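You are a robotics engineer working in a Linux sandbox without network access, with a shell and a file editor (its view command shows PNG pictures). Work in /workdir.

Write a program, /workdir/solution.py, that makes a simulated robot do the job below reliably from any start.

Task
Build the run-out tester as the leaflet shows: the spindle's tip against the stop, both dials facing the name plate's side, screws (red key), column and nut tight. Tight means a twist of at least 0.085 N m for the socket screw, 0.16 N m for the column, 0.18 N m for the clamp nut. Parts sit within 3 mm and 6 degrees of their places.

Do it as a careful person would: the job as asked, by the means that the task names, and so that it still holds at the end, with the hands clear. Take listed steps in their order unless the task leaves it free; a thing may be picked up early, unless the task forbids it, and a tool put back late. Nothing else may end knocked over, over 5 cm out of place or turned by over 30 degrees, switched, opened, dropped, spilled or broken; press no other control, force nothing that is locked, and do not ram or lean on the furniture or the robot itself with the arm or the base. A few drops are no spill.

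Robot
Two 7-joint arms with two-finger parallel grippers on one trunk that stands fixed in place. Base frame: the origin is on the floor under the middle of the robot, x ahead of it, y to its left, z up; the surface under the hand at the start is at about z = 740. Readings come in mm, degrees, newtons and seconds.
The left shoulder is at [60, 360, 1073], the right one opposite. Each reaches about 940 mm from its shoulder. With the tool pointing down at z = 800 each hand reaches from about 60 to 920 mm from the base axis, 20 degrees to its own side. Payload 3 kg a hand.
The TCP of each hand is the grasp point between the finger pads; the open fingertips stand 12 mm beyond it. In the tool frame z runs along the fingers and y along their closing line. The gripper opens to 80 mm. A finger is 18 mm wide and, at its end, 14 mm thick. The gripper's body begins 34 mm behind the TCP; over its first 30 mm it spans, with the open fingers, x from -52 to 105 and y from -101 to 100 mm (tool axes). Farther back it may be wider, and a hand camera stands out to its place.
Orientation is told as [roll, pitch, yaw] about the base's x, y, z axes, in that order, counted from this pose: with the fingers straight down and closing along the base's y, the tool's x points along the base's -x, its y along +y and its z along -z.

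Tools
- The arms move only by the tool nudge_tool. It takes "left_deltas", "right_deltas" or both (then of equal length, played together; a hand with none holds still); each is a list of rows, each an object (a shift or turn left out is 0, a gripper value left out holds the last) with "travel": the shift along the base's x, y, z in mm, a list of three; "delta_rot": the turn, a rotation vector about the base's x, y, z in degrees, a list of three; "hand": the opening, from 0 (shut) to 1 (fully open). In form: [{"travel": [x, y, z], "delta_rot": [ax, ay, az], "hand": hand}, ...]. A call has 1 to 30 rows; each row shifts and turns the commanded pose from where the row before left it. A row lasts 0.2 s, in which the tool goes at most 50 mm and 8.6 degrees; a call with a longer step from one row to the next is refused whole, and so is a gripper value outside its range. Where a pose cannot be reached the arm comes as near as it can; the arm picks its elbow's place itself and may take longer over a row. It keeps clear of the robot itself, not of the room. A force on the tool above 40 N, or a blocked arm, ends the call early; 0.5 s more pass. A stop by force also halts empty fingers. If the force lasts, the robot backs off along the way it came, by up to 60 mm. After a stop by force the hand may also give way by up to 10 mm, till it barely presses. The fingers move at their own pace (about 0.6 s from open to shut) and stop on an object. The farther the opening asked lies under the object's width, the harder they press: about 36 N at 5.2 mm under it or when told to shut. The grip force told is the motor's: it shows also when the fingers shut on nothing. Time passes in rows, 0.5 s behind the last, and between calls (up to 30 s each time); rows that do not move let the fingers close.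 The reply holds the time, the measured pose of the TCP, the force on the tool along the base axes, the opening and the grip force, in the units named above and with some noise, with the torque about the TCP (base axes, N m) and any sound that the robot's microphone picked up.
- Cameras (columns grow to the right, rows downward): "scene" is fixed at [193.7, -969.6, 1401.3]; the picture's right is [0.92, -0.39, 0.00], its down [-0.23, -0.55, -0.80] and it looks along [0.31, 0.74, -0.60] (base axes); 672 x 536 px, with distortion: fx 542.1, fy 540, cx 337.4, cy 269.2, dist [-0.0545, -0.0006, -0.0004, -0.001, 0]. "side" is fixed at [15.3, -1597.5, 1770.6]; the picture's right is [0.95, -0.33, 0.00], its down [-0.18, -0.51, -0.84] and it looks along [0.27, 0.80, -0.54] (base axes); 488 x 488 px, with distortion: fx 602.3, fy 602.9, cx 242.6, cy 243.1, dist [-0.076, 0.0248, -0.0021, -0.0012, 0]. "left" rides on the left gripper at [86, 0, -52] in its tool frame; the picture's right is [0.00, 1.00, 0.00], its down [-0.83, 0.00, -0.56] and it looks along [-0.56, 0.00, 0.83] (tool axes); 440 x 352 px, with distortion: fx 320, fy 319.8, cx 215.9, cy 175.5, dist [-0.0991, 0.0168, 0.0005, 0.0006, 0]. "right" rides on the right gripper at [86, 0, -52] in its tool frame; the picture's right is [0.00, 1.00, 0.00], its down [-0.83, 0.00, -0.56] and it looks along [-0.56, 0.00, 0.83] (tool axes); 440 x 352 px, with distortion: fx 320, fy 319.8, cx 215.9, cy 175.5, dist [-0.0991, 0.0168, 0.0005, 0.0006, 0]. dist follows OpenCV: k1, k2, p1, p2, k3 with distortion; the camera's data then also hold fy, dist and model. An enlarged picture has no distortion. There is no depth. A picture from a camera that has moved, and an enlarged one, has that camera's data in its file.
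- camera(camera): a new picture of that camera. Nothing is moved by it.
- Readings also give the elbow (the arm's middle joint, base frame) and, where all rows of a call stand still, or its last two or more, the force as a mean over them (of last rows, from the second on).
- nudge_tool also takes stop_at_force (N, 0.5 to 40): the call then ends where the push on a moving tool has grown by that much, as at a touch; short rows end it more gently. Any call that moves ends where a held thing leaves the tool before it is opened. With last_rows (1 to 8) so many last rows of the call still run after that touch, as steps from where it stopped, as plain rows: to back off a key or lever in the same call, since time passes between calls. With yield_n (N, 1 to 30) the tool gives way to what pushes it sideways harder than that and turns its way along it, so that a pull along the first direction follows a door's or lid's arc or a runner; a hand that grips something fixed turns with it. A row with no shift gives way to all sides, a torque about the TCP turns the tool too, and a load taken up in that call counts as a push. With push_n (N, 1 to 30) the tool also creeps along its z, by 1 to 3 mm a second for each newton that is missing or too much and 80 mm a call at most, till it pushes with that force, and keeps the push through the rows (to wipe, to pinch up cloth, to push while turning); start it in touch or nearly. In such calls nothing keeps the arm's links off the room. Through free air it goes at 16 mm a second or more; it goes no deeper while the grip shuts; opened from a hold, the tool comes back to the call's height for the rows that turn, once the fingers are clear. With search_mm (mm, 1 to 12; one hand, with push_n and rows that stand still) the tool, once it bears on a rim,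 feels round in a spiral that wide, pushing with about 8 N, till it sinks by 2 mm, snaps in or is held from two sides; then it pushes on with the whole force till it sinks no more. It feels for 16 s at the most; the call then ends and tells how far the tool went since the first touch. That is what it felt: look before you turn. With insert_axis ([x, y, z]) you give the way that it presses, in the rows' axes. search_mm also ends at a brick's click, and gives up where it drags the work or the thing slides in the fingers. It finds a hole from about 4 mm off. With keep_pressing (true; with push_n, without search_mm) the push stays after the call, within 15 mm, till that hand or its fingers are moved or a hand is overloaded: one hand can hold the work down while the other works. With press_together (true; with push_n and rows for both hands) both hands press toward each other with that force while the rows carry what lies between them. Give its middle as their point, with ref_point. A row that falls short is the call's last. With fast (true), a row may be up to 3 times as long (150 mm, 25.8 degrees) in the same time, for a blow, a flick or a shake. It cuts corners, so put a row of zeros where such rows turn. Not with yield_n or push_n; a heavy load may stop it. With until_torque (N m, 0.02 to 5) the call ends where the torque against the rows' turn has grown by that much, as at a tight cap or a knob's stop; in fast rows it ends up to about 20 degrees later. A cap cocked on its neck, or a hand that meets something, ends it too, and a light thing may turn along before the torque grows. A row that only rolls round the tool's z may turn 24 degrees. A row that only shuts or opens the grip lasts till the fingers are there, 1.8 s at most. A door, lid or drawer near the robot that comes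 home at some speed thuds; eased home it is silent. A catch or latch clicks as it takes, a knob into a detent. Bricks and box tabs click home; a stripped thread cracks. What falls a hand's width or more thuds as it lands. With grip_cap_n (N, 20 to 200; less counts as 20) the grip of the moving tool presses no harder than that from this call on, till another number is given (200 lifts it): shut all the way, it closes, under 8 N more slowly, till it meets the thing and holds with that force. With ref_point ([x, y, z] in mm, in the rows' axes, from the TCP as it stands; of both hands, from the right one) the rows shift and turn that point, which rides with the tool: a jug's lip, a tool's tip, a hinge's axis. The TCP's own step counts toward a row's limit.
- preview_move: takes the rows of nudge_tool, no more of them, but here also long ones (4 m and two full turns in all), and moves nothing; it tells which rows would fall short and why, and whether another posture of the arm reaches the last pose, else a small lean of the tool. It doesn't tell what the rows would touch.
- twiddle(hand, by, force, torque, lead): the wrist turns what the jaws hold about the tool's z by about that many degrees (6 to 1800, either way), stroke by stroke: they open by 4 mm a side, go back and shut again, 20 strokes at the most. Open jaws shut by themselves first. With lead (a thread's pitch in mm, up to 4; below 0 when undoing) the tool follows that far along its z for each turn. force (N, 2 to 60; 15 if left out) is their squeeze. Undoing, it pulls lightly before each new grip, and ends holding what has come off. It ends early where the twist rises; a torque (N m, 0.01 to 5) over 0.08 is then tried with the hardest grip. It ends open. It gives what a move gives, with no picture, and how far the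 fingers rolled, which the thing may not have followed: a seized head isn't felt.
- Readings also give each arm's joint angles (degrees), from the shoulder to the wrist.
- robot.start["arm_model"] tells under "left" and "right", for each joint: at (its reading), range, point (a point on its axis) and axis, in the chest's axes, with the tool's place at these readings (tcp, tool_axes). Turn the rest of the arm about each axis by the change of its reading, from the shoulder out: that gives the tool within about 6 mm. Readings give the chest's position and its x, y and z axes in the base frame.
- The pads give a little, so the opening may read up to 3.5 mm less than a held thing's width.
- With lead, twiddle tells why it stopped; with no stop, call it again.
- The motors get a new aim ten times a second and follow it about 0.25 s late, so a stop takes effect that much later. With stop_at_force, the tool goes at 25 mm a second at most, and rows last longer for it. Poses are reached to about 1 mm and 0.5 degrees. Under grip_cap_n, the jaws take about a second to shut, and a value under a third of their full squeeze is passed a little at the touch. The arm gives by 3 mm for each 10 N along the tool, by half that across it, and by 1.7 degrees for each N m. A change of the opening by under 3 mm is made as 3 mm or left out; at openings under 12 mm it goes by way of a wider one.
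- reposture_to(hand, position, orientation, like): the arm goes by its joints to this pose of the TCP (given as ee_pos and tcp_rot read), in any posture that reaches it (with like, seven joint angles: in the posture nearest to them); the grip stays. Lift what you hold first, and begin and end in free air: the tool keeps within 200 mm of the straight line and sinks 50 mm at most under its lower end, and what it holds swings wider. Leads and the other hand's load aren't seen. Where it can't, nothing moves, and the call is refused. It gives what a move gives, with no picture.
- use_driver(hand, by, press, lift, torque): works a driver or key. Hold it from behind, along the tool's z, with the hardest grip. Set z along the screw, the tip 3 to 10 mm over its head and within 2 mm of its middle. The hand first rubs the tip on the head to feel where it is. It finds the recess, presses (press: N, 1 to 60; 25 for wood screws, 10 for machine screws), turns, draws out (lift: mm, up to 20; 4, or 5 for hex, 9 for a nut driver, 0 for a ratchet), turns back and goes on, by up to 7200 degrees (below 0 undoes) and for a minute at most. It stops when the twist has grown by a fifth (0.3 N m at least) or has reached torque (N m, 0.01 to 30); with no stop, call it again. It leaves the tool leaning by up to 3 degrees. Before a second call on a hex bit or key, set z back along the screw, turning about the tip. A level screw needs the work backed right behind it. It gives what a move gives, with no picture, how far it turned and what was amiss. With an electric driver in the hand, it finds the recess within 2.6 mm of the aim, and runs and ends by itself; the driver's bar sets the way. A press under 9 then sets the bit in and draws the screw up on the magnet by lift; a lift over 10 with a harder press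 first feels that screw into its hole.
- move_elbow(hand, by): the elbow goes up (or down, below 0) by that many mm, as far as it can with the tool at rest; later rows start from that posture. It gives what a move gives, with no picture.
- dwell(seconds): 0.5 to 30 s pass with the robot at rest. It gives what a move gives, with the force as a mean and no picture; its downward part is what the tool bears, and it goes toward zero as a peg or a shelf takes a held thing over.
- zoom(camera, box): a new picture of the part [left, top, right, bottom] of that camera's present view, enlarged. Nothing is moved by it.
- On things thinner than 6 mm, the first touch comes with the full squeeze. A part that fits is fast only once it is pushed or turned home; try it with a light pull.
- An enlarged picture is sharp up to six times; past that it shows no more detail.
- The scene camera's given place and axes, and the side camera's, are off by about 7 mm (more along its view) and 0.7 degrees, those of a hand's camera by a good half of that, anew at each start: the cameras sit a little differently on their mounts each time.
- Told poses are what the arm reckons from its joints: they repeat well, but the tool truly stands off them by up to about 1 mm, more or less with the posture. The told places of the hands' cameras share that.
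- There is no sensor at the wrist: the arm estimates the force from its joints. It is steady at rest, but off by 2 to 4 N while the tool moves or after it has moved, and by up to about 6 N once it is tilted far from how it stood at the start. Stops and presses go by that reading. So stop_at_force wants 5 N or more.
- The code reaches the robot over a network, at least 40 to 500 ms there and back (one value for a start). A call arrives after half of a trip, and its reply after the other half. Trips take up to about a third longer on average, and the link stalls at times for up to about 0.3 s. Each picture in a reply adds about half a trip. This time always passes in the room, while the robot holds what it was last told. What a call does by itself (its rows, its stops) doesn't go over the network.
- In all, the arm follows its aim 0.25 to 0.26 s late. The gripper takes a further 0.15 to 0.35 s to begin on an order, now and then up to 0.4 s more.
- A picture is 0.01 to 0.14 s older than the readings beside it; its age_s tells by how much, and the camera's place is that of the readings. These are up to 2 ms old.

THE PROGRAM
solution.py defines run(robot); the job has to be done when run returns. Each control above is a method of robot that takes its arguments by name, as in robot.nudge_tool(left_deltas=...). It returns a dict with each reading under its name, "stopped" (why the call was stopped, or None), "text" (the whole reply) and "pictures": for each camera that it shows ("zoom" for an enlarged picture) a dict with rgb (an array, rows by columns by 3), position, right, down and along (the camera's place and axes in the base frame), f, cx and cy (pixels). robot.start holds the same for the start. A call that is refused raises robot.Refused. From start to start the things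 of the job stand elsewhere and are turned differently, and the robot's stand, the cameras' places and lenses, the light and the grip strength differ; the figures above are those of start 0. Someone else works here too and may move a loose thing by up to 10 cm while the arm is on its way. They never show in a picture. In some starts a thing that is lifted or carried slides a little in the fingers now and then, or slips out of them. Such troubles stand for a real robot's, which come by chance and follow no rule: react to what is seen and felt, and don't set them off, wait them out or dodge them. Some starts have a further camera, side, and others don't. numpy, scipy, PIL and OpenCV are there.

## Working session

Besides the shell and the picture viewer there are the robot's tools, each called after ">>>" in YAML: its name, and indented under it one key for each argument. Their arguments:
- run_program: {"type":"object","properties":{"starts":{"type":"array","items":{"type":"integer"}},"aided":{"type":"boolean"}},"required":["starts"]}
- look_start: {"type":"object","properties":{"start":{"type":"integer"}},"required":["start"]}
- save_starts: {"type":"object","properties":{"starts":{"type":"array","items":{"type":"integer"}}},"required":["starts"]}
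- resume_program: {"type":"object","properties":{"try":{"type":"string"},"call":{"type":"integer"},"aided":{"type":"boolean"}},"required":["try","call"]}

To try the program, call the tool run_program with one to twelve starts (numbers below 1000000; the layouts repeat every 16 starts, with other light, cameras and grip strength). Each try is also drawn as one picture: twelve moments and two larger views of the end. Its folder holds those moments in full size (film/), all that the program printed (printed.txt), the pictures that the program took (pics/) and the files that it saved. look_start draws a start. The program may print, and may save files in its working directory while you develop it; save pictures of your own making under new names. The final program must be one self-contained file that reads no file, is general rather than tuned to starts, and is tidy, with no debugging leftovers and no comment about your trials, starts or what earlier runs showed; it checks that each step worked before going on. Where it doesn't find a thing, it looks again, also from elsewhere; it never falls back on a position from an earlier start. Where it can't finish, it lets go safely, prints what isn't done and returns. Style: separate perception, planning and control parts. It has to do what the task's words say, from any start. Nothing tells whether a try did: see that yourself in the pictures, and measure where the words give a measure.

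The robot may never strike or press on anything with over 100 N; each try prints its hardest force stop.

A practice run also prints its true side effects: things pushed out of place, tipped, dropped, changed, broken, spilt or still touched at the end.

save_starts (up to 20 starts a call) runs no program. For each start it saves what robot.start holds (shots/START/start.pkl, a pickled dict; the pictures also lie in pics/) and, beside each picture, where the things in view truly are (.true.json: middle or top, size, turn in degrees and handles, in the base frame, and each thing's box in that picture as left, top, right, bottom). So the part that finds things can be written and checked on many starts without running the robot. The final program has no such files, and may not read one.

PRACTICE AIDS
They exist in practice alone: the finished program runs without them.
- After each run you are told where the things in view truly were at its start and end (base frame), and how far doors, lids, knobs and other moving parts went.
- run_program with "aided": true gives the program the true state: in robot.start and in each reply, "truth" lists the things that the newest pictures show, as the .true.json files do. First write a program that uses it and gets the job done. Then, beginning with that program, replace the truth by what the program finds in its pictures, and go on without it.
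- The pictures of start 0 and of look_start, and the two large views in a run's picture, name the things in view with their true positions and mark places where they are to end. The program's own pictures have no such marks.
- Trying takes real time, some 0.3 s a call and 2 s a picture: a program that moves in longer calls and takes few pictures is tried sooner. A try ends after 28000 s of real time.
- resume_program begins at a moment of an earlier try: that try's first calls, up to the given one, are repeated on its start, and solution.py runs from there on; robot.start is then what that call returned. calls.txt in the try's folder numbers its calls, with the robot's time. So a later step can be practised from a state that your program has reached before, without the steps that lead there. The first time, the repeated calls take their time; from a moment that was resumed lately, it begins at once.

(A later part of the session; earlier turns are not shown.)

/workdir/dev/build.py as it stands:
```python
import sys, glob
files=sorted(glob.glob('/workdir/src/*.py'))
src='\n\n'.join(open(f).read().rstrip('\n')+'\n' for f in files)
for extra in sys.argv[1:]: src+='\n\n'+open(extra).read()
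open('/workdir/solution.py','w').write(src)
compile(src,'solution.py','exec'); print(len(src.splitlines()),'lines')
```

```bash
cd /workdir && sed -n 125,212p src/60_grasps.py; cat dev/dry.py dev/debug.py dev/b.sh dev/par.sh
```

```text
class Push:
    """An arm's shut fingers come in, and then go by run_up to the tool pose T."""
    cost: float
    arm: object
    posture: np.ndarray
    T: np.ndarray
    run_up: np.ndarray

    @property
    def start(self):
        return shifted(self.T, -self.run_up)


def touching(point, way, R):
    """The tool pose, turned as R, at which the shut fingertips push on a point along a way."""
    corners = hand_shape(0).corners
    tips = corners[corners[:, 2] > 0] @ R.T
    return pose(point - tips[tips @ way > (tips @ way).max() - 0.3].mean(0), R)


@dataclass
class Strokes:
    """An arm turns a part by span degrees at a time, from a pose and posture on; helper: where the other hand is."""
    cost: float
    arm: object
    posture: np.ndarray
    start: np.ndarray
    span: float
    helper: Push


def shunning(shunned, arm, T):
    """The cost of trying again what has failed."""
    return sum(5.0 for other, S in shunned if other is arm and (np.array(gap(S, T)) < (12, 25)).all())


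class Site:
    """The ways in which the hands can get at a part in any of some poses. They are worked out when asked for.

    With entry, the part is let down that far into its place, and the camera should see the mouth at a slant."""

    def __init__(self, kind, ways, poses, things, entry=None, shunned=()):
        self.kind, self.poses, self.entry, self.shunned = kind, poses, entry, shunned
        self.rise = 20 if entry is None else entry + HOVER
        self.room = Room([thing for thing in things if thing.kind.colour != SOFT])
        self.soft = Room([thing for thing in things if thing.kind.colour == SOFT])
        downward = -np.array(poses)[:, 2, :3] @ np.array([grasp.T[:3, 2] for grasp in ways]).T
        lean = np.degrees(np.arccos(np.clip(downward.T, -1, 1)))
        bounds = np.where(lean < 66, (0.5 if entry is None else 1.6) * (lean / 30) ** 2, np.inf)
        if entry is not None:
            self.mouths = np.array([kind.shape.foot(P) for P in poses]) + entry * Z
            cameras = np.array([(grasp.T @ CAMERA_IN_TOOL)[:, 3] for grasp in ways])
            eyes = np.einsum("pij,wj->wpi", np.array(poses)[:, :3], cameras) + self.rise * Z
            slant = np.degrees(np.arcsin(unit(eyes - self.mouths)[..., 2]))
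            bounds += (np.maximum(40 - slant, 0) / 14) ** 2 + (np.maximum(slant - 65, 0) / 10) ** 2
        self.bounds = dict(zip(ways, bounds))
        self.least = {grasp: bounds.min() for grasp, bounds in self.bounds.items()}
        self.fit = lru_cache(maxsize=None)(self.fit)
        self.best = lru_cache(maxsize=None)(self.best)

    def fit(self, grasp, p):
        """The cost of the tightness round a grasp at the pose number p, and the best opening there."""
        T = self.poses[p] @ grasp.T
        best = np.inf, None
        for finger_gap, cost in FINGER_GAPS:
            hand = hand_shape(grasp.width + 2 * finger_gap)
            if cost < best[0] and self.room.around(hand, T, 1) > -0.5 and way_is_free(self.kind, grasp, finger_gap):
                free = 5.0
                for step in [shifted(T, Z * z) for z in (4, 15, *range(30, int(self.rise), 20))] + \
                            [backed(T, d) for d in (12, 25, STAND_OFF)]:
                    free = min(free, self.room.around(hand, step, 5)) if free > 0.5 else free
                if free > 0.5:
                    cost += 0.12 * (5 - free) ** 2 + (self.soft.items != [] and self.soft.around(hand, T, 1) < 0)
                    best = min(best, (cost, grasp.width + 2 * finger_gap))
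        if best[1] and self.entry is not None and \
                self.room.hides(self.mouths[p] + 2 * Z, apply(T, CAMERA_IN_TOOL[:3, 3]) + self.rise * Z):
            return best[0] + 3, best[1]
        return best

    def best(self, grasp, arm):
        """The best contact of an arm by a grasp, or None."""
        best, bounds = None, self.bounds[grasp]
        for p in np.argsort(bounds):
            if bounds[p] + 0.15 >= (best.cost if best else np.inf):
                break
            T = self.poses[p] @ grasp.T
            cost, opening = self.fit(grasp, p)
            cost += bounds[p] + shunning(self.shunned, arm, T)
"""Dry robot: kinematics only; perception is taken as right."""
import sys,time,types,os,traceback; sys.path.insert(0,'/workdir/dev'); from lib import *
S=load(); import sol; from sol import *
KINDS={k.name:k for k in PARTS+(BASE,VEE_BOARD,GAUGE_BOARD,LEAFLET)}
VERB=int(os.environ.get('V',0))
class Dry:
    class Refused(Exception): pass
    def __init__(s,n):
        s.start=dict(survey(n)['start']); 
        if 'pictures' not in s.start or 'left' not in s.start['pictures']: s.start['pictures']={}
        s.arms=None; s.t=0; s.calls=0; s.pics=0; s.repost=0; s.bad=[]
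        for side in SIDES:
            T=pose(s.start[side+'_ee_pos'],DOWN); s.start['pictures'][side]=dict(position=apply(T,CAMERA_IN_TOOL[:3,3]))
        s.a={side:Arm(side,s.start) for side in SIDES}; s.meet=None
    def reply(s,stopped=None,text=''):
        r=dict(stopped=stopped,text=text,t=s.t); s.calls+=1
        for side,a in s.a.items():
            r.update({side+'_ee_pos':a.T[:3,3],side+'_tcp_rot':Rotation.from_matrix(a.T[:3,:3]@DOWN).as_euler('xyz',degrees=True),side+'_joint angles':a.joints,side+'_contact_force':[0,0,0],side+'_wrist_torque':[0,0,0],side+'_grip_width':a.width,side+'_mean force':[0,0,0]})
        return r
    def nudge_tool(s,ref_point=None,**k):
        side='left' if 'left_deltas' in k else 'right'; a=s.a[side]
        assert len(k[side+'_deltas'])<=30
        for row in k[side+'_deltas']:
            rv=np.array(row.get('delta_rot',[0,0,0.])); assert np.linalg.norm(row.get('travel',0))<=50.001 and (np.linalg.norm(rv)<=8.6 or np.linalg.norm(np.cross(rv,a.T[:3,2]))<.3 and np.linalg.norm(rv)<=24),row
            a.T=pose(a.T[:3,3]+row.get('travel',0),Rotation.from_rotvec(rv,degrees=True).as_matrix()@a.T[:3,:3]); s.t+=.2
            (a.joints,),(left,)=a.chain.follow(a.joints[None],a.T,5)
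            if left>3: s.bad.append(f'short {left:.0f}')
            if 'hand' in row: a.width=80*row['hand'] or s.meet or 0.
        s.t+=.8
        if 'until_torque' in k:
            s.free=getattr(s,'free',999)-sum(np.linalg.norm(r['delta_rot']) for r in k[side+'_deltas'])
            if s.free<0: s.free=0; return s.reply('torque')
        return s.reply()
    def use_driver(s,**k): s.t+=100; return s.reply('the twist has grown')
    def preview_move(s,**k): s.calls+=1; return dict(text='every row is in reach')
    def reposture_to(s,hand,position,orientation,like):
        a=s.a[hand]; p0=a.T[:3,3]; a.T=pose(position,Rotation.from_euler('xyz',orientation,degrees=True).as_matrix()@DOWN); q=a.chain.follow(np.array([like]),a.T,8)[0][0]; s.t+=.9+max(np.abs(q-a.joints).max()/40,np.linalg.norm(p0-position)/300); a.joints=q; s.repost+=1; return s.reply()
def world_of(n):
    th=[Thing(KINDS[k] if isinstance(k,str) else Kind('rag',Shape(8,SOFT).solid(k),SOFT),T) for k,T in pickle.load(open(f'/workdir/data/world{n}.pkl','rb'))['things']]
    w=World(); k=len(w.parts); w.base,w.boards,w.scenery,w.parts=th[0],th[1:3],th[3:-k],th[-k:]
    for p in w.parts:
        if p.T is not None: w.set_down(p)
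    return w
def _view(s,arm,points=None): s.rig.robot.pics+=1; return types.SimpleNamespace(eye=apply(arm.T,CAMERA_IN_TOOL[:3,3]))
def _confirm(s,part,point=None):
    arm=s.arm_for(part.centre); vs=[]
    for _ in range(2): s.go_and_see(arm,apply(part.T,some(part.shape.spots[0],40)),210+.4*part.shape.radius,vs,(part,)); vs.append(s.view(arm))
    s.world.set_down(part); part.score=1; return True
Eyes.view=_view; Eyes.confirm=_confirm; Eyes.sight=lambda s,a,p:None; Eyes.in_hand=lambda s,a,v=None:None; Eyes.refit=lambda s,f,v,**k:None; Eyes.track=lambda s,v:None
Eyes.offset=lambda s,t,v,p:0*Z
_ci=Handler.close_in
def ci(s,part,c,T): s.rig.robot.meet=c.grasp.width; return _ci(s,part,c,T)
Handler.close_in=ci
def d(c): return f"{c.arm.side[0]} w{c.grasp.width:.0f} o{c.opening:.0f} lean{angle_between(c.T[:3,2],-Z):.0f} c{c.cost:.1f}"
def pl(p): return 'None' if p is None else f"{p.cost:.1f} {d(p.take)} | {d(p.put)}"+(f" HO lean{angle_between(p.give.T[:3,2],-Z):.0f}" if p.give else '')
NOTES=[]
def wrap(cls,name,after):
    f=getattr(cls,name)
    def g(s,*a,**k):
        t=time.time(); r=f(s,*a,**k); after(r,time.time()-t,*a); return r
    setattr(cls,name,g)
wrap(Planner,'plan',lambda r,t,part,*a: (VERB or r is None or r.cost>float(os.environ.get('C',6))) and NOTES.append(f'plan {part.kind.name} tilt{angle_between(part.T[:3,2],Z):.0f} {t:.0f}s '+pl(r)))
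wrap(Planner,'aside',lambda r,t,part,*a: NOTES.append(f'aside {part.kind.name} {t:.0f}s '+pl(r)+(' rough' if r and r.take.grasp.rough else '')))
wrap(Planner,'pass_on',lambda r,t,*a: NOTES.append('pass_on '+pl(r)))

def _ho(s,arm,seat):
    h=seat.thread.length if not getattr(seat,'seen',0) and seat.by_hand else 0; seat.seen=1; seat.part.T=s.world.base.T@shifted(seat.T,h*Z); s.rig.robot.free=h/seat.thread.pitch*360; s.rig.robot.meet=seat.thread.width; return h
Eyes.height_over=_ho; Eyes.shows=lambda s,p,v:True
_fa=Fitter.fingers_at
def fa(s,p): s.rig.robot.meet=0; return _fa(s,p)
Fitter.fingers_at=fa
wrap(Planner,'steadied_strokes',lambda r,t,*a: NOTES.append(f'steady {t:.0f}s '+(f'{r.arm.side} {r.span} {r.helper.arm.side} lean{angle_between(r.helper.T[:3,2],-Z):.0f} c{r.helper.cost:.1f} camz{r.helper.T[2,0]:.1f}' if r else 'NONE')))
wrap(Tightener,'turn_down',lambda r,t,seat,p: (VERB or p.span<75) and NOTES.append(f'strokes {seat.kind.name} {p.arm.side} {p.span}'))
def setup(n):
    robot=Dry(n); job=Job(robot); w=world_of(n); vars(job.world).update(vars(w)); job.surveyed=True
    key=job.key; key.T=job.world.holders(KEY)[0]
    return robot,job
if __name__=='__main__':
  for n in map(int,sys.argv[1:]):
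    robot,job=setup(n); t0=time.time(); print('== layout',n,flush=True); w=job.world; fails=Counter()
    for words,action,args in iter(lambda: next(job.open_steps(),None),None):
        try:
            if words.startswith('put in') and all(p.T is None for p in w.loose(args[0].kind)): fails[action,args]=9; raise Failure('missing')
            action(*args)
        except Failure as e:
            NOTES.append(f'FAIL {words}: {e} @'+'>'.join(x.name for x in traceback.extract_tb(e.__traceback__)[2:] if x.name not in ('g','ci')))
            fails[action,args]+=1
            if fails[action,args]<3: job.recover(args,fails[action,args]%2==0)
            else:
                for a in job.rig.arms: a.holds(None)
                if words.startswith('put in'): p=w.loose(args[0].kind)[0]; p.T=w.base.T@args[0].loose; job.note(args[0],p)
                elif args: args[0].finished=True
                else: job.key_out=False; job.key.T=w.holders(KEY)[0]; job.inspected|=words.startswith('check')
        for x in NOTES+robot.bad[:1]: print('  ',x,flush=True)
        NOTES.clear(); robot.bad.clear()
    job.withdraw()
    print(f'   sim {robot.t:.0f}s calls {robot.calls} pics {robot.pics} repost {robot.repost} cpu {time.time()-t0:.0f}',flush=True)
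# ---- development only
import pickle, time, traceback, resource
_KINDS={k.name:k for k in PARTS+(BASE,VEE_BOARD,GAUGE_BOARD,LEAFLET)}
_LOG=open('log.txt','w'); _N=[0]; _T=[0.0]; _VIEWS=[]
_W0=time.time(); LIMIT=2600
class Abort(BaseException): pass
def log(*a):
    print(f'[{_N[0]} t{_T[0]:.0f} c{time.process_time():.0f}]',*a,file=_LOG,flush=True)
def _fmt(T): return f'{T[:3,3].round(1).tolist()} z{T[:3,2].round(2).tolist()} yaw{heading(T[:3,0]):.0f}'
_call=Rig.call
def _logged_call(self,tool,**k):
    try: r=_call(self,tool,**k)
    except Failure as f:
        _N[0]+=1; log('REFUSED',f); raise
    _N[0]+=1; _T[0]=r.get('t',_T[0])
    if _T[0]>LIMIT: raise Abort
    txt=' | '.join(l for l in r['text'].split('\n') if l and not l.startswith(('left_','right_','chest','t:')) and 'joints allow' not in l).replace('the commanded pose now lies on the row\'s line, as far along as the tool got','').replace('the force on the tool changed by as much as was asked','FORCE').replace('the commanded pose is now the measured one','')
    opts={a:b for a,b in k.items() if not a.endswith('deltas')}
    if tool in('camera','zoom') or 'every row is in reach' in txt: return r
    side=k.get('hand') or ('left' if 'left_deltas' in k else 'right'); a=self.arms[side=='right']
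    if tool=='reposture_to': opts={}
    if 'until_torque' in k and 'crack' not in txt and 'sound' not in txt: return r
    if r.get('stopped') or set(opts)-{'stop_at_force'} or tool not in('nudge_tool','reposture_to') or txt or np.linalg.norm(a.force)>7:
        log('   ',tool,side[0],len(k.get(side+'_deltas',[])),opts,'F',a.force.round(1).tolist(),'Tz',a.torque[2],'w',a.width,'z',a.T[2,3].round(1),'yaw',round(heading(-a.T[:3,0])),'::',txt[:600])
    return r
Rig.call=_logged_call
def _things(w): return [(t.kind.name if t.kind.colour!=SOFT else t.shape.corners,t.T) for t in w.fixtures+w.parts]
_view=Eyes.view
def _logged_view(self,arm,points=None):
    v=_view(self,arm,points)
    pic=dict(rgb=cv2.imencode('.png',v.rgb)[1],position=v.told[:3,3],right=v.told[:3,0],down=v.told[:3,1],along=v.told[:3,2],f=v.f[0],fy=v.f[1],cx=v.c[0],cy=v.c[1],dist=v.dist)
    with open('views.pkl','ab') as f: pickle.dump(dict(n=_N[0],pic=pic,side=arm.side,place=arm.camera.place,mount=arm.camera.mount,bench=arm.camera.bench,hands=[(a.width,a.T) for a in self.rig.arms],things=_things(self.world),nb=len(self.world.boards)),f)
    return v
Eyes.view=_logged_view
def _wrap(cls,name,after=None,before=None):
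    f=getattr(cls,name)
    def g(self,*a,**k):
        if before: before(self,*a,**k)
        try: r=f(self,*a,**k)
        except Failure as e:
            log('  !',name,e); raise
        if after: after(self,r,*a,**k)
        return r
    setattr(cls,name,g)
_wrap(Eyes,'confirm',lambda s,r,part,point=None: log('confirm',part.kind.name,r,f'{part.score:.2f}',None if point is None else point.round(),part.T is not None and _fmt(pose(part.centre,part.T[:3,:3]))))
_wrap(Eyes,'find_base',lambda s,r,v: log('base',_fmt(s.world.base.T),[(t.kind.name,round(float(t.score),2),t.T[:2,3].round().tolist(),round(heading(t.T[:3,0]))) for t in s.world.boards+s.world.scenery]))
_wrap(Eyes,'survey',lambda s,r: log('survey',_fmt(s.world.base.T),[(p.kind.name[:6],round(float(p.score),2)) for p in s.world.parts],'MB',resource.getrusage(0).ru_maxrss//1000))
_wrap(Mover,'travel')
def save_state(job,tag):
    rig,world=job.rig,job.world
    log('=====',tag,f'{(time.time()-_W0)/60:.0f}min')
    idx=lambda p: None if p is None else world.parts.index(p)
    if not _B.get('saved'): pickle.dump({k:v for k,v in rig.robot.start.items()},open('start.pkl','wb')); _B['saved']=1
    pickle.dump(dict(n=_N[0],things=_things(world),built=[idx(p) for p in world.built],scores=[t.score for t in world.fixtures],
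        places=[a.camera.place for a in rig.arms],arms=[(a.camera.mount,a.camera.bench,idx(a.load),a.hold,a.aim,a.pinch) for a in rig.arms],
        seats=[(idx(s.part),s.finished) for ss in job.steps for s in ss],flags=(job.surveyed,job.key_out,job.inspected)),open(f'state_{_N[0]}.pkl','wb'))
def _thing(k,T): return Thing(_KINDS[k] if isinstance(k,str) else Kind('rag',Shape(8,SOFT).solid(k),SOFT),T)
def load_world(d):
    th=[_thing(*t) for t in d['things']]; w=World(); n=len(w.parts); nb=d.get('nb',2)
    w.base,w.boards,w.scenery,w.parts=th[0],th[1:1+nb],th[1+nb:-n],th[-n:]; w.built=[w.parts[i] for i in d.get('built',[])]
    return w
def load_job(robot,path):
    import os
    d=pickle.load(open(path,'rb')); now=robot.start; _N[0]=d['n']
    class Proxy:
        start={**pickle.load(open(os.path.dirname(path)+'/start.pkl','rb')),**{k:v for k,v in now.items() if k not in('pictures','arm_model')}}
        def __getattr__(s,n): return getattr(robot,n)
    job=Job(Proxy()); rig=job.rig; w=job.world; vars(w).update(vars(load_world(d)))
    for t,sc in zip(w.fixtures,d['scores']): t.score=sc
    for a,(m,b,l,h,aim,a.pinch),a.camera.place in zip(rig.arms,d['arms'],d['places']):
        a.camera.mount,a.camera.bench,a.load,a.hold,a.aim=m,b,None if l is None else w.parts[l],h,aim
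    for s,(i,s.finished) in zip([s for ss in job.steps for s in ss],d['seats']): s.part=None if i is None else w.parts[i]
    job.surveyed,job.key_out,job.inspected=d['flags']
    return job
def _c(c): return f"{c.arm.side[0]} w{c.grasp.width:.0f} o{c.opening:.0f} lean{angle_between(c.T[:3,2],-Z):.0f} c{c.cost:.1f} G{c.grasp.T[:3,3].round().tolist()}"
def _pl(pl): return 'None' if pl is None else f'{pl.cost:.1f} {_c(pl.take)} | {_c(pl.put)}'+(f' | HO lean{angle_between(pl.give.T[:3,2],-Z):.0f} {pl.give.T[:3,3].round()}' if pl.give else '')
_wrap(Planner,'plan',lambda s,r,part,*a,**k: log('plan',part.kind.name,_pl(r)))
_wrap(Planner,'aside',lambda s,r,part,*a,**k: log('aside',part.kind.name,_pl(r)))
_B={}
_wrap(Eyes,'sight',lambda s,r,arm,part: log('sight',f'{part.score:.2f}',arm.T[:3,:3].T.dot(part.centre-apply(_B['T'],part.shape.centre)).round(1),np.round(unlike(part.kind,part.T,_B['T'])[1],1)),lambda s,arm,part:_B.update(T=part.T))
_wrap(Eyes,'in_hand',lambda s,r,arm,v=None: log('in_hand',f'{arm.load.score:.2f}',apply(arm.hold@inverse(_B['h']),0*Z).round(1).tolist(),rotvec(arm.hold[:3,:3]@_B['h'][:3,:3].T).round(1)),lambda s,arm,v=None:_B.update(h=arm.hold))
_wrap(Eyes,'refit',lambda s,r,f,v,**k: log('refit',f.kind.name[:5],f'{f.score:.2f}',(f.T-_B['b'])[:3,3].round(1),rotvec(f.T[:3,:3]@_B['b'][:3,:3].T).round(2)),lambda s,f,v,**k:_B.update(b=f.T))
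_wrap(Fitter,'lower',lambda s,r,c,*a,**k: log('lowered',(c.arm.T-c.T)[:3,3].round(1),rotvec(c.arm.T[:3,:3]@c.T[:3,:3].T).round(1),'F',c.arm.force.round(1)))
_wrap(Planner,'pass_on',lambda s,r,arm,*a,**k: log('pass_on',_pl(r)))
np.set_printoptions(suppress=True)
_wrap(Eyes,'offset',lambda s,r,th,v,p: th and log('offset',r.round(2)))
_wrap(Handler,'close_in',lambda s,r,part,c,T: log('gripped w',c.arm.width,'missed',apply(inverse(c.arm.T),T[:3,3]).round(1),'F',c.arm.force.round(1)))

_wrap(Eyes,'shows',lambda s,r,part,v: log('shows',part.kind.name,r,f'{part.score:.2f}'))
_wrap(Eyes,'height_over',lambda s,r,arm,seat: log('height',round(r,2),f'{seat.part.score:.2f}'))
_wrap(Eyes,'find_again',lambda s,r,f: log('find_again',f.kind.name,_fmt(f.T)))
_wrap(Tightener,'turn_down',None,lambda s,seat,r: log('strokes',r.arm.side,r.span,r.helper and _fmt(r.helper.T)))
_wrap(Eyes,'slid_by',lambda s,r,p: log('slid_by',round(r,2)))
_wrap(Planner,'spindle_push',lambda s,r,seat: log('pusher',r and (r.arm.side,_fmt(r.T))))
_wrap(Tightener,'stroke',lambda s,r,arm,st,span,th,pace,tw: log('stroke',pace,round(tw,2),round(r[0]),r[1],'Tz',*_B['tz'][-2:],'F',_B['F'],'w',_B['w']))
_play=Rig.play
def _p(s,arm,path,opening=None,**o):
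    r=_play(s,arm,path,opening,**o); _B['tz']=_B.get('tz',[])[-3:]+[arm.torque[2]]
    if 'until_torque' in o: _B.update(F=arm.force.round().tolist(),w=arm.width)
    if opening==0: _B['ff']=r.get(arm.side+'_finger_force')
    return r
Rig.play=_p
for _n in ('survey','put','finish','stow_key','inspect'):
    _wrap(Job,_n,None,lambda s,*a,_n=_n: save_state(s,_n+' '+(a[0].kind.name if a else '')))
RESUME=None
def main(job): job.run()
def run(robot):
    job=load_job(robot,'/workdir/runs/'+RESUME) if RESUME else Job(robot)
    try: main(job)
    except Abort: print('ABORTED')
    except Exception: log(traceback.format_exc()); print('CRASH')
    log('end MB',resource.getrusage(0).ru_maxrss//1000,'grip',_B.get('ff'),'base',job.world.base.T is not None and _fmt(job.world.base.T))
#!/bin/bash
# b.sh [run/state_N.pkl] : dev build, optionally resuming
cd /workdir; if [ -n "$1" ]; then echo "RESUME='$1'" > /tmp/res.py; else echo > /tmp/res.py; fi; shift
python dev/build.py dev/debug.py /tmp/res.py "$@"
#!/bin/bash
# par.sh script args...: runs half of the args on each cpu
export OMP_NUM_THREADS=1 OPENBLAS_NUM_THREADS=1
s=$1; shift; a=("$@"); h=$(( (${#a[@]}+1)/2 ))
python $s "${a[@]:0:$h}" > /tmp/o1 2>&1 &
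python $s "${a[@]:$h}" > /tmp/o2 2>&1
wait; cat /tmp/o1 /tmp/o2
```

```bash
cd /workdir && cat src/80_looking.py
```

```text
# ======================================================================================
# Perception on the move: where the hands look from, and what they look for
# ======================================================================================

SURE = 0.45     # the least rating at which a part counts as seen from close by
SHOWN = 0.38    # the least edge score at which a part is taken to be just where it is expected
IN_PLACE = 0.25  # the least edge score at which the base or a board is taken to be where it was


def camera_pose(point, distance, yaw, pitch):
    """The tool pose at which its camera looks at a point; at pitch 34 it looks straight down."""
    R = tool_rotation(yaw, pitch)
    return pose(point - R @ apply(CAMERA_IN_TOOL, distance * Z), R)


def ball(centre, radius):
    return centre + radius * directions(24)


class Eyes:
    """Keeps the world up to date by the hands' cameras."""

    def __init__(self, rig, world, mover):
        self.rig, self.world, self.mover = rig, world, mover
        self.strays = []            # the base and the boards, if they have been seen to have left their places
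        self.doubts = Counter()     # how often a doubtful sighting of a part has been acted on

    def view(self, arm, points=None):
        """A picture by an arm's camera; with points, enlarged to hold just them."""
        if points is None:
            picture = self.rig.call("camera", camera=arm.side)["pictures"][arm.side]
        else:
            lens = self.rig.robot.start["pictures"][arm.side]
            size = np.array(np.shape(lens["rgb"])[1::-1])
            q = apply(inverse(arm.T @ CAMERA_IN_TOOL @ arm.camera.mount), points)
            pixels = np.clip(q[:, :2] / np.maximum(q[:, 2:], 20) * lens["f"] + (lens["cx"], lens["cy"]), 0, size)
            half = size / 2 * np.clip(((np.ptp(pixels, axis=0) + 10) / size).max(), 1 / 6, 1)
            middle = np.clip((pixels.min(0) + pixels.max(0)) / 2, half, size - half)
            box = np.rint([*(middle - half), *(middle + half)]).astype(int).tolist()
            picture = self.rig.call("zoom", camera=arm.side, box=box)["pictures"]["zoom"]
        return View(picture, arm.camera, [arm.hand, self.rig.other(arm).hand])

    def arm_for(self, point):
        """The arm that is to look at a point: an empty one on that side. The other gets out of its way."""
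        arm = min(self.rig.arms, key=lambda each: 1000 * bool(each.load) + abs(point[1] - 300 * each.sign)
                  + 0.25 * np.linalg.norm(each.T[:3, 3] - point))
        self.mover.park(self.rig.other(arm))
        return arm

    def go_and_see(self, arm, points, distance, earlier=(), but=(), pitches=(0, 17, -20, -35)):
        """Takes the camera to where it sees most of some points, and from another side than the earlier views."""
        centre, room, options = points.mean(0), self.mover.room(arm), []
        things = [thing for thing in self.world.things(*but) if np.linalg.norm(thing.centre - centre) < thing.shape.radius + 200]
        for yaw, pitch, far in itertools.product(range(0, 360, 30), pitches, (1, 1.3)):
            T = camera_pose(centre, far * distance, yaw, pitch)
            if arm.chain.cramped(T):
                continue
            eye = apply(T, CAMERA_IN_TOOL[:3, 3])
            hidden = np.any([thing.shape.hides(apply(inverse(thing.T), points), apply(inverse(thing.T), eye), 1.0)
                             for thing in things], axis=0)
            novelty = min([angle_between(eye - centre, view.eye - centre) for view in earlier] + [50])
            options.append((3 * np.mean(hidden) - novelty / 25 + gap(arm.T, T)[1] / 220 + 2 * far - min(pitch, 0) / 25, T))
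        tried = []
        for cost, T in sorted(options, key=lambda option: option[0]):
            if len(tried) < 6 and self.mover.clearance(room, arm, T) >= BERTH:
                q = room.posture(arm.chain, T)
                tried += [] if q is None else [(cost + arm.chain.strain(q), T)]
        for _, T in sorted(tried, key=lambda option: option[0]):
            with contextlib.suppress(Failure):
                return self.mover.travel(arm, T)
        raise Failure("a place cannot be looked at")

    def views_of(self, arm, points, distance, count):
        views = []
        for _ in range(count):
            self.go_and_see(arm, points, distance, views)
            views.append(self.view(arm))
        return views

    def overview(self, arm, point, distance, pitch=34):
        """A wide picture of a point, as nearly from above, or at that pitch, as the arm's reach allows."""
        goals = [camera_pose(np.array(point, float), distance, 0, pitch - less) for less in (0, 10, 20, 30)]
        easy = [T for T in goals if any(arm.chain.strain(arm.chain.postures(T)[:1]) < 1)]
        self.mover.travel(arm, (easy + goals[-1:])[0])
        return self.view(arm)

    # ---- the first look round

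    def survey(self):
        """Finds the boards, the base and the things behind them, and learns how the cameras sit."""
        world, arms = self.world, self.rig.arms
        views = [self.overview(arm, (520, 290 * arm.sign, TABLE_Z), 520) for arm in arms]
        for view in views:
            view.camera.balance(view.rgb)
        views += [self.overview(arm, (770, 300 * arm.sign, TABLE_Z), 600, pitch=2) for arm in arms]
        self.find_boards(views)
        self.find_scenery(views)
        self.find_base(views)
        close = []
        for board in world.boards:
            arm = self.arm_for(board.centre)
            close.append([self.overview(arm, board.T[:3, 3], 420)])
            for _ in range(2):
                self.go_and_see(arm, apply(board.T, rectangle((-80, 80), (-80, 80), 60)), 380, close[-1], pitches=(6,))
                close[-1].append(self.view(arm))
        for arm in arms[::1 if arm is arms[0] else -1]:
            self.mover.park(self.rig.other(arm))
            views += self.views_of(arm, apply(world.base.T, rectangle((-80, 80), (-60, 60), 1)), 260, 3)
        self.calibrate(views + close[0] + close[1])
        for board in world.boards:
            missing = [part for part in world.parts if HOME[part.kind] is board.kind]
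            near = lambda points: world.on_bench(points) & (board.shape.distance(apply(inverse(board.T), points)) < 110)
            self.find(missing, min(close, key=lambda three: np.linalg.norm(three[0].eye - board.centre)), near)

    def find_boards(self, views):
        for x in (400, 640, None):
            boards = []
            for _ in range(2):
                boards += filter(None, [find_fixture(VEE_BOARD, views, BOARD_Z, np.arange(0, 180, 2.5), boards)])
            if len(boards) == 2:
                self.world.boards = boards
                return
            if x:
                views += [self.overview(arm, (x, 260 * arm.sign, TABLE_Z), 560) for arm in self.rig.arms]
        raise Failure("the boards with the parts were not found")

    def find_scenery(self, views):
        boards = self.world.boards
        leaflet = find_fixture(LEAFLET, views, TABLE_Z, np.arange(-125, -54, 2.5), boards)
        cloth = find_cloth(views, min(board.centre[0] for board in boards) + 60)
        self.world.scenery = list(filter(None, (leaflet, cloth)))

    def find_base(self, views):
        between = np.mean([board.T[:3, 3] for board in self.world.boards], axis=0)
        for shift in ((0, 0, 0), (80, 0, 0), (-80, 0, 0), (0, 150, 0), (0, -150, 0)):
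            views.append(self.overview(self.arm_for(between + shift), between + shift, 480))
            base = find_fixture(BASE, views[-1:], BASE_Z, np.arange(0, 180, 3), self.world.boards)
            if base and base.score > 1.3 and views[-1].inside(views[-1].project(base.T[:3, 3]), 70):
                self.world.base.T = base.T
                return
        raise Failure("the base was not found")

    def calibrate(self, views):
        """Fits the base, the boards and the cameras' mounts to all views together."""
        world = self.world
        for reaches in ((10, 7, 5, 4, 3), (4, 3, 2, 1.5, 1.2)):
            things = [world.base] + world.boards
            priors = [lying_flat(levelled(thing)) for thing in things]
            fit(things, views, reaches, things, priors, [arm.camera for arm in self.rig.arms], stride=2)
            world.base.T = identify([world.base], [BASE], views)[0].T
            world.boards = identify(world.boards, [VEE_BOARD, GAUGE_BOARD], views)
            self.track(views)
            self.strays = []
        for thing in world.scenery:
            if thing.kind is LEAFLET:
                fit([thing], views, (10, 6, 4, 2), world.things(), [lying_flat(thing.T)])

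    # ---- loose parts

    def evidence(self, views, *but):
        fixtures = [thing for thing in self.world.fixtures if thing.kind.colour != SOFT]
        return Evidence(views, fixtures, self.world.known(*but))

    def find(self, missing, views, allowed):
        evidence = self.evidence(views)
        evidence.find(missing, allowed, self.world.holders)
        for part in missing:
            if part.T is not None:
                self.world.set_down(part)
        return evidence

    def confirm(self, part, point=None):
        """Looks closely at a part, or for it at a point; tells whether it is there. Its neighbours are fitted too."""
        world, kind = self.world, part.kind
        point = part.centre if point is None else point
        arm, views = self.arm_for(point), []
        target = ball(point, 0.4 * kind.shape.radius) if part.T is None else apply(part.T, some(kind.shape.spots[0], 40))
        for count in (2, 3):
            while len(views) < count:
                self.go_and_see(arm, target, 210 + 0.4 * kind.shape.radius, views, (part,))
                if not views:
                    self.track([self.view(arm)])
                views.append(self.view(arm, ball(point, kind.shape.radius + 22)))
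            evidence = self.evidence(views, part)
            rated = [] if part.T is None else [evidence.polish(kind, *evidence.settle(kind, part.T))]
            holders = [T for T in world.holders(kind) if np.linalg.norm(apply(T, kind.shape.centre) - point) < 15]
            rated += [(score + 0.15, T) for score, T in (evidence.settle(kind, T, True, PLAY_IN_HOLDER) for T in holders)]
            if not rated or rated[0][0] < SURE + 0.15:
                near = lambda points: np.linalg.norm(points - point, axis=1) < kind.shape.radius + 25
                rated += evidence.search(kind, near, most=2)
            score, T = max(rated, key=lambda entry: entry[0], default=(0, None))
            if score > SURE + 0.1 or score < FOUND - 0.1:
                break
        if score < SURE - 0.1:
            return False
        part.T, part.score = T, score
        near = [other for other in world.loose() if other.T is not None and other is not self.rig.other(arm).load
                and np.linalg.norm(other.centre - point) < kind.shape.radius + other.shape.radius + 15]
        fit(near, views, (2, 1.2, 0.8), world.things(),
            [Prior(other.T, *(PLAY_IN_HOLDER if world.in_holder(other) else ((1.5,) * 3, (3,) * 3))) for other in near])
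        for other in near:
            world.set_down(other)
        return True

    def locate(self, part):
        """Makes sure where a part is; if it is not where it was, searches round there and then everywhere."""
        world, doubtful, looked_at = self.world, [], []
        sure = SURE + 0.13 * (part.kind is SCREW)       # any dark gap looks somewhat like a screw

        def seen(point=None):
            if self.confirm(part, point):
                if part.score >= sure:
                    return True
                doubtful.append((part.score, part.T))
            part.T = None
            return False

        spots = [] if part.T is None else [(np.array([*part.centre[:2], BOARD_Z]), 340)]
        if part.T is not None and seen():
            return
        self.find_strays()
        fixtures = sorted(world.boards + [world.base], key=lambda thing: (thing.kind is not HOME[part.kind], thing.kind is not BASE))
        corners = [[(p, 270) for p in apply(thing.T, rectangle((-95, 95), (-100, 100), 0))] for thing in fixtures]
        spots += [(fixtures[0].T[:3, 3], 380), *corners[0], *((thing.T[:3, 3], 380) for thing in fixtures[1:]), *corners[1], *corners[2]]
        for count, (centre, distance) in enumerate(spots):
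            if doubtful and count >= 2 + 4 * self.doubts[part]:
                break
            with contextlib.suppress(Failure):
                views = self.views_of(self.arm_for(centre), centre + rectangle((-60, 60), (-60, 60), 25), distance, 3)
                self.track(views)
                self.forget_moved(views)
                missing = [part] + [other for other in world.loose() if other.T is None and other is not part]
                evidence = self.find(missing, views, world.on_bench)
                if part.T is not None and seen():
                    return
                for point in evidence.places(part.kind, world.on_bench, 3):
                    if all(np.linalg.norm(point - other) > 15 for other in looked_at):
                        looked_at.append(point)
                        if seen(point):
                            return
        if not doubtful:
            raise Failure(f"the {part.kind.name} was not found")
        part.score, part.T = max(doubtful, key=lambda rated: rated[0])
        self.doubts[part] += 1

    def forget_moved(self, views):
        """Drops the poses of loose parts that these views would show but do not."""
        for part in self.world.loose():
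            if part.T is not None and all(part is not arm.load for arm in self.rig.arms):
                evidence = self.evidence(views, part)
                if evidence.rate(part)[1] > 1.5 and evidence.settle(part.kind, part.T, True)[0] < FOUND - 0.15:
                    part.T = None

    def sight(self, arm, part):
        """Fits a part to one more look, from where the hand is about to take it."""
        views = [self.view(arm, ball(part.centre, part.shape.radius + 10))]
        seen, others = Thing(part.kind, part.T), self.world.things(part)
        fit([seen], views, (4, 2.5, 1.5, 0.8), others, [Prior(part.T, (0.8,) * 3, (1.2,) * 3)])
        distance, angle = unlike(part.kind, seen.T, part.T)
        score, share = self.evidence(views, part).rate(seen, True)
        if share > 0.25 and (distance > 4 or angle > 8 or score < FOUND - 0.1):
            raise Failure(f"the {part.kind.name} is not where it was")
        part.T, part.score = (seen.T if share > 0.25 else part.T), score

    # ---- parts in the hand, and where they go

    def in_hand(self, arm, views=None):
        """Fits the part that a hand holds; it may have slid or turned between the pads."""
        part, others, axes = arm.load, self.world.things(arm.load), arm.T[:3, :3]
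        views = views or [self.view(arm, ball(part.centre, part.shape.radius + 6))]

        def attempt(dx, dz, angle, doubt):
            thing = Thing(part.kind, arm.T @ pose((dx, 0, dz), turn(Y, angle)) @ arm.hold)
            prior = Prior(thing.T, (0.8 * doubt, 0.2, 0.6 * doubt), (0.3 * doubt, 1.5 * doubt, 0.3), axes, arm.T[:3, 3])
            fit([thing], views, (3, 2, 1.2, 0.7), others, [prior])
            score, share = edge_score(thing, views, others)
            moved = np.linalg.norm(apply(thing.T @ inverse(part.T), arm.T[:3, 3]) - arm.T[:3, 3])
            return score * min(1.0, share / 0.3) - 0.015 * moved - 0.003 * abs(angle) - 0.02 * doubt, thing.T

        rated = [attempt(0, 0, 0, 1), attempt(0, 0, 0, 3)]
        if max(score for score, _ in rated) < SHOWN:
            rated += [attempt(*start, 3) for start in itertools.product((0, -5, 5), (0, 5), (0, -8, 8, -18, 18))]
        part.score, T = max(rated, key=lambda entry: entry[0])
        if part.score > SHOWN - 0.08:
            arm.holds(part, T)

    def refit(self, fixture, views, least=0.0):
        """Fits the base or a board to some views; a change of less than least (mm) is left out."""
        others = self.world.things(fixture)

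        def attempt(reaches, doubt, shift=0):
            seen = Thing(fixture.kind, shifted(fixture.T, shift))
            prior = Prior(levelled(seen), (1.5 * doubt, 1.5 * doubt, 0.5), (0.15, 0.15, 0.6 * doubt))
            fit([seen], views, reaches, others, [prior])
            return edge_score(seen, views, others)[0] - 0.01 * doubt, seen.T

        wide = (10, 7, 4, 2.5, 1.5, 0.8)
        rated = [attempt(wide[2:], 1), attempt(wide, 5)]
        if max(score for score, _ in rated) < IN_PLACE + 0.05:
            rated += [attempt(wide[1:], 5, 14 * way) for way in (X, -X, Y, -Y)]
        fixture.score, T = max(rated, key=lambda entry: entry[0])
        self.strays = [thing for thing in self.strays if thing is not fixture] + [fixture] * int(fixture.score < IN_PLACE)
        if fixture in self.strays:
            raise Failure(f"the {fixture.kind.name} is not where it was")
        corners = fixture.shape.corners
        if np.linalg.norm(apply(T, corners) - apply(fixture.T, corners), axis=1).max() >= least:
            self.world.move(fixture, T)

    def track(self, views):
        """Follows the base and the boards, as far as some wide views show them."""
        for fixture in [self.world.base] + self.world.boards:
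            showing = [view for view in views if edge_score(fixture, [view], self.world.things(fixture))[1] > 0.35]
            with contextlib.suppress(Failure):
                if showing:
                    self.refit(fixture, showing, least=4.0)

    def find_strays(self):
        for fixture in self.strays:
            with contextlib.suppress(Failure):
                self.find_again(fixture)

    def find_again(self, fixture):
        """Looks for the base or a board that is no longer where it was."""
        world, arm = self.world, self.arm_for(fixture.centre)
        others = [thing for thing in [world.base] + world.boards if thing is not fixture]
        views = [self.overview(arm, fixture.T[:3, 3], 480)]
        found = find_fixture(fixture.kind, views, fixture.T[2, 3], heading(fixture.T[:3, 0]) + np.arange(-60, 61, 3), others)
        if found and np.linalg.norm(found.centre - fixture.centre) < 160:
            world.move(fixture, found.T)
        self.refit(fixture, self.views_of(arm, apply(fixture.T, rectangle((-80, 80), (-60, 60), 1)), 280, 2))

    def offset(self, things, views, point):
        """How far some built-in things stand off their places, near a point."""
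        def attempt(reaches, doubt):
            seen = [Thing(thing.kind, thing.T) for thing in things]
            others = self.world.things(*things) + seen
            fit(seen, views, reaches, others, [Prior(thing.T, (0.8 * doubt, 0.8 * doubt, 0.3), (0.6, 0.6, 0.6 * doubt)) for thing in things])
            return np.mean([edge_score(thing, views, others)[0] for thing in seen]) - 0.02 * doubt, seen

        seen = max(attempt((2, 1.2, 0.7), 1), attempt((5, 3, 2, 1.2, 0.7), 4), key=lambda rated: rated[0])[1]
        shifts = [apply(new.T @ inverse(old.T), point) - point for new, old in zip(seen, things)]
        return np.mean(shifts, axis=0) * (1, 1, 0)

    def line_up(self, arm, fixture, goal, mates):
        """Looks at a held part and at its goal in a fixture's frame; returns the pose that the part is to take."""
        part = arm.load
        mouth = part.shape.foot(part.T) - HOVER * Z
        views = [self.view(arm), self.view(arm, np.vstack([apply(part.T, part.shape.corners), ball(mouth, 22)]))]
        self.in_hand(arm, views)
        self.refit(fixture, views)
        G = shifted(fixture.T @ goal, self.offset(mates, views, mouth) if mates else 0)
        return pose(G[:3, 3], aligning(part.T[:3, 2], G[:3, 2]) @ part.T[:3, :3]) if part.kind.round else G

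    def finds_at(self, part, fixture, poses, arm=None):
        """Tells that a part stands at one of some poses in a fixture's frame, unless it is seen not to.

        An arm that has just let go of it looks first; in doubt it is looked at from up to three more sides."""
        def verdict(views):
            verdicts = []
            for T in poses:
                part.T = fixture.T @ T
                verdicts.append(self.shows(part, views))
                if verdicts[-1]:
                    return True
            part.T = fixture.T @ poses[0]
            return False if False in verdicts else None

        part.T = fixture.T @ poses[0]
        if arm and verdict([self.view(arm, ball(part.centre, part.shape.radius + 8))]):
            return True
        arm, wide, close = self.arm_for(part.centre), [], []
        for _ in range(3):
            self.go_and_see(arm, apply(part.T, some(part.shape.spots[0], 20)), 210 + 0.4 * part.shape.radius, wide, (part,))
            wide.append(self.view(arm))
            close.append(self.view(arm, ball(part.centre, part.shape.radius + 12)))
            self.refit(fixture, wide)
            if verdict(close):
                return True
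        return verdict(close) is None

    def shows(self, part, views):
        """Whether some views bear out a part's pose; None if they do not show that place."""
        seen, others = Thing(part.kind, part.T), self.world.things(part)
        fit([seen], views, (3, 2, 1.2), others, [Prior(part.T, (1.0,) * 3, (2.0,) * 3)])
        part.score, share = edge_score(seen, views, others)
        distance, angle = unlike(part.kind, seen.T, part.T)
        return None if share < 0.2 else bool(part.score > SHOWN and distance < 3 and angle < 6)

    def slid_by(self, part):
        """Measures how far a built-in part stands off its pose along its own axis, by its far end."""
        end = apply(part.T, part.shape.corners[:, 2].max() * Z)
        arm = self.arm_for(end)
        self.go_and_see(arm, ball(end, 10), 200, but=(part,))
        views = [self.view(arm), self.view(arm, ball(end, 40))]
        self.refit(self.world.base, views)
        return self.offset([part], views, end) @ part.T[:3, 2]

    def height_over(self, arm, seat):
        """Measures how far a threaded part stands above its seat."""
        part, base = seat.part, self.world.base
        views = [self.view(arm), self.view(arm, ball(part.centre, part.shape.radius + 12))]
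        self.refit(base, views)
        rated, others = [], self.world.things(part)
        for height in np.arange(0, seat.thread.length + 2, 1.5):
            seen = Thing(part.kind, shifted(base.T @ seat.T, height * Z))
            fit([seen], views, (1.5, 1, 0.7), others, [Prior(seen.T, (0.2, 0.2, 1.5), (0.2,) * 3)])
            rated.append((edge_score(seen, views, others)[0], apply(inverse(base.T), seen.T[:3, 3])[2] - seat.T[2, 3]))
        part.score, height = max(rated)
        if part.score < SHOWN - 0.05:
            raise Failure(f"the {part.kind.name} is not on its thread")
        part.T = base.T @ shifted(seat.T, max(height, 0) * Z)
        return max(height, 0.0)
```

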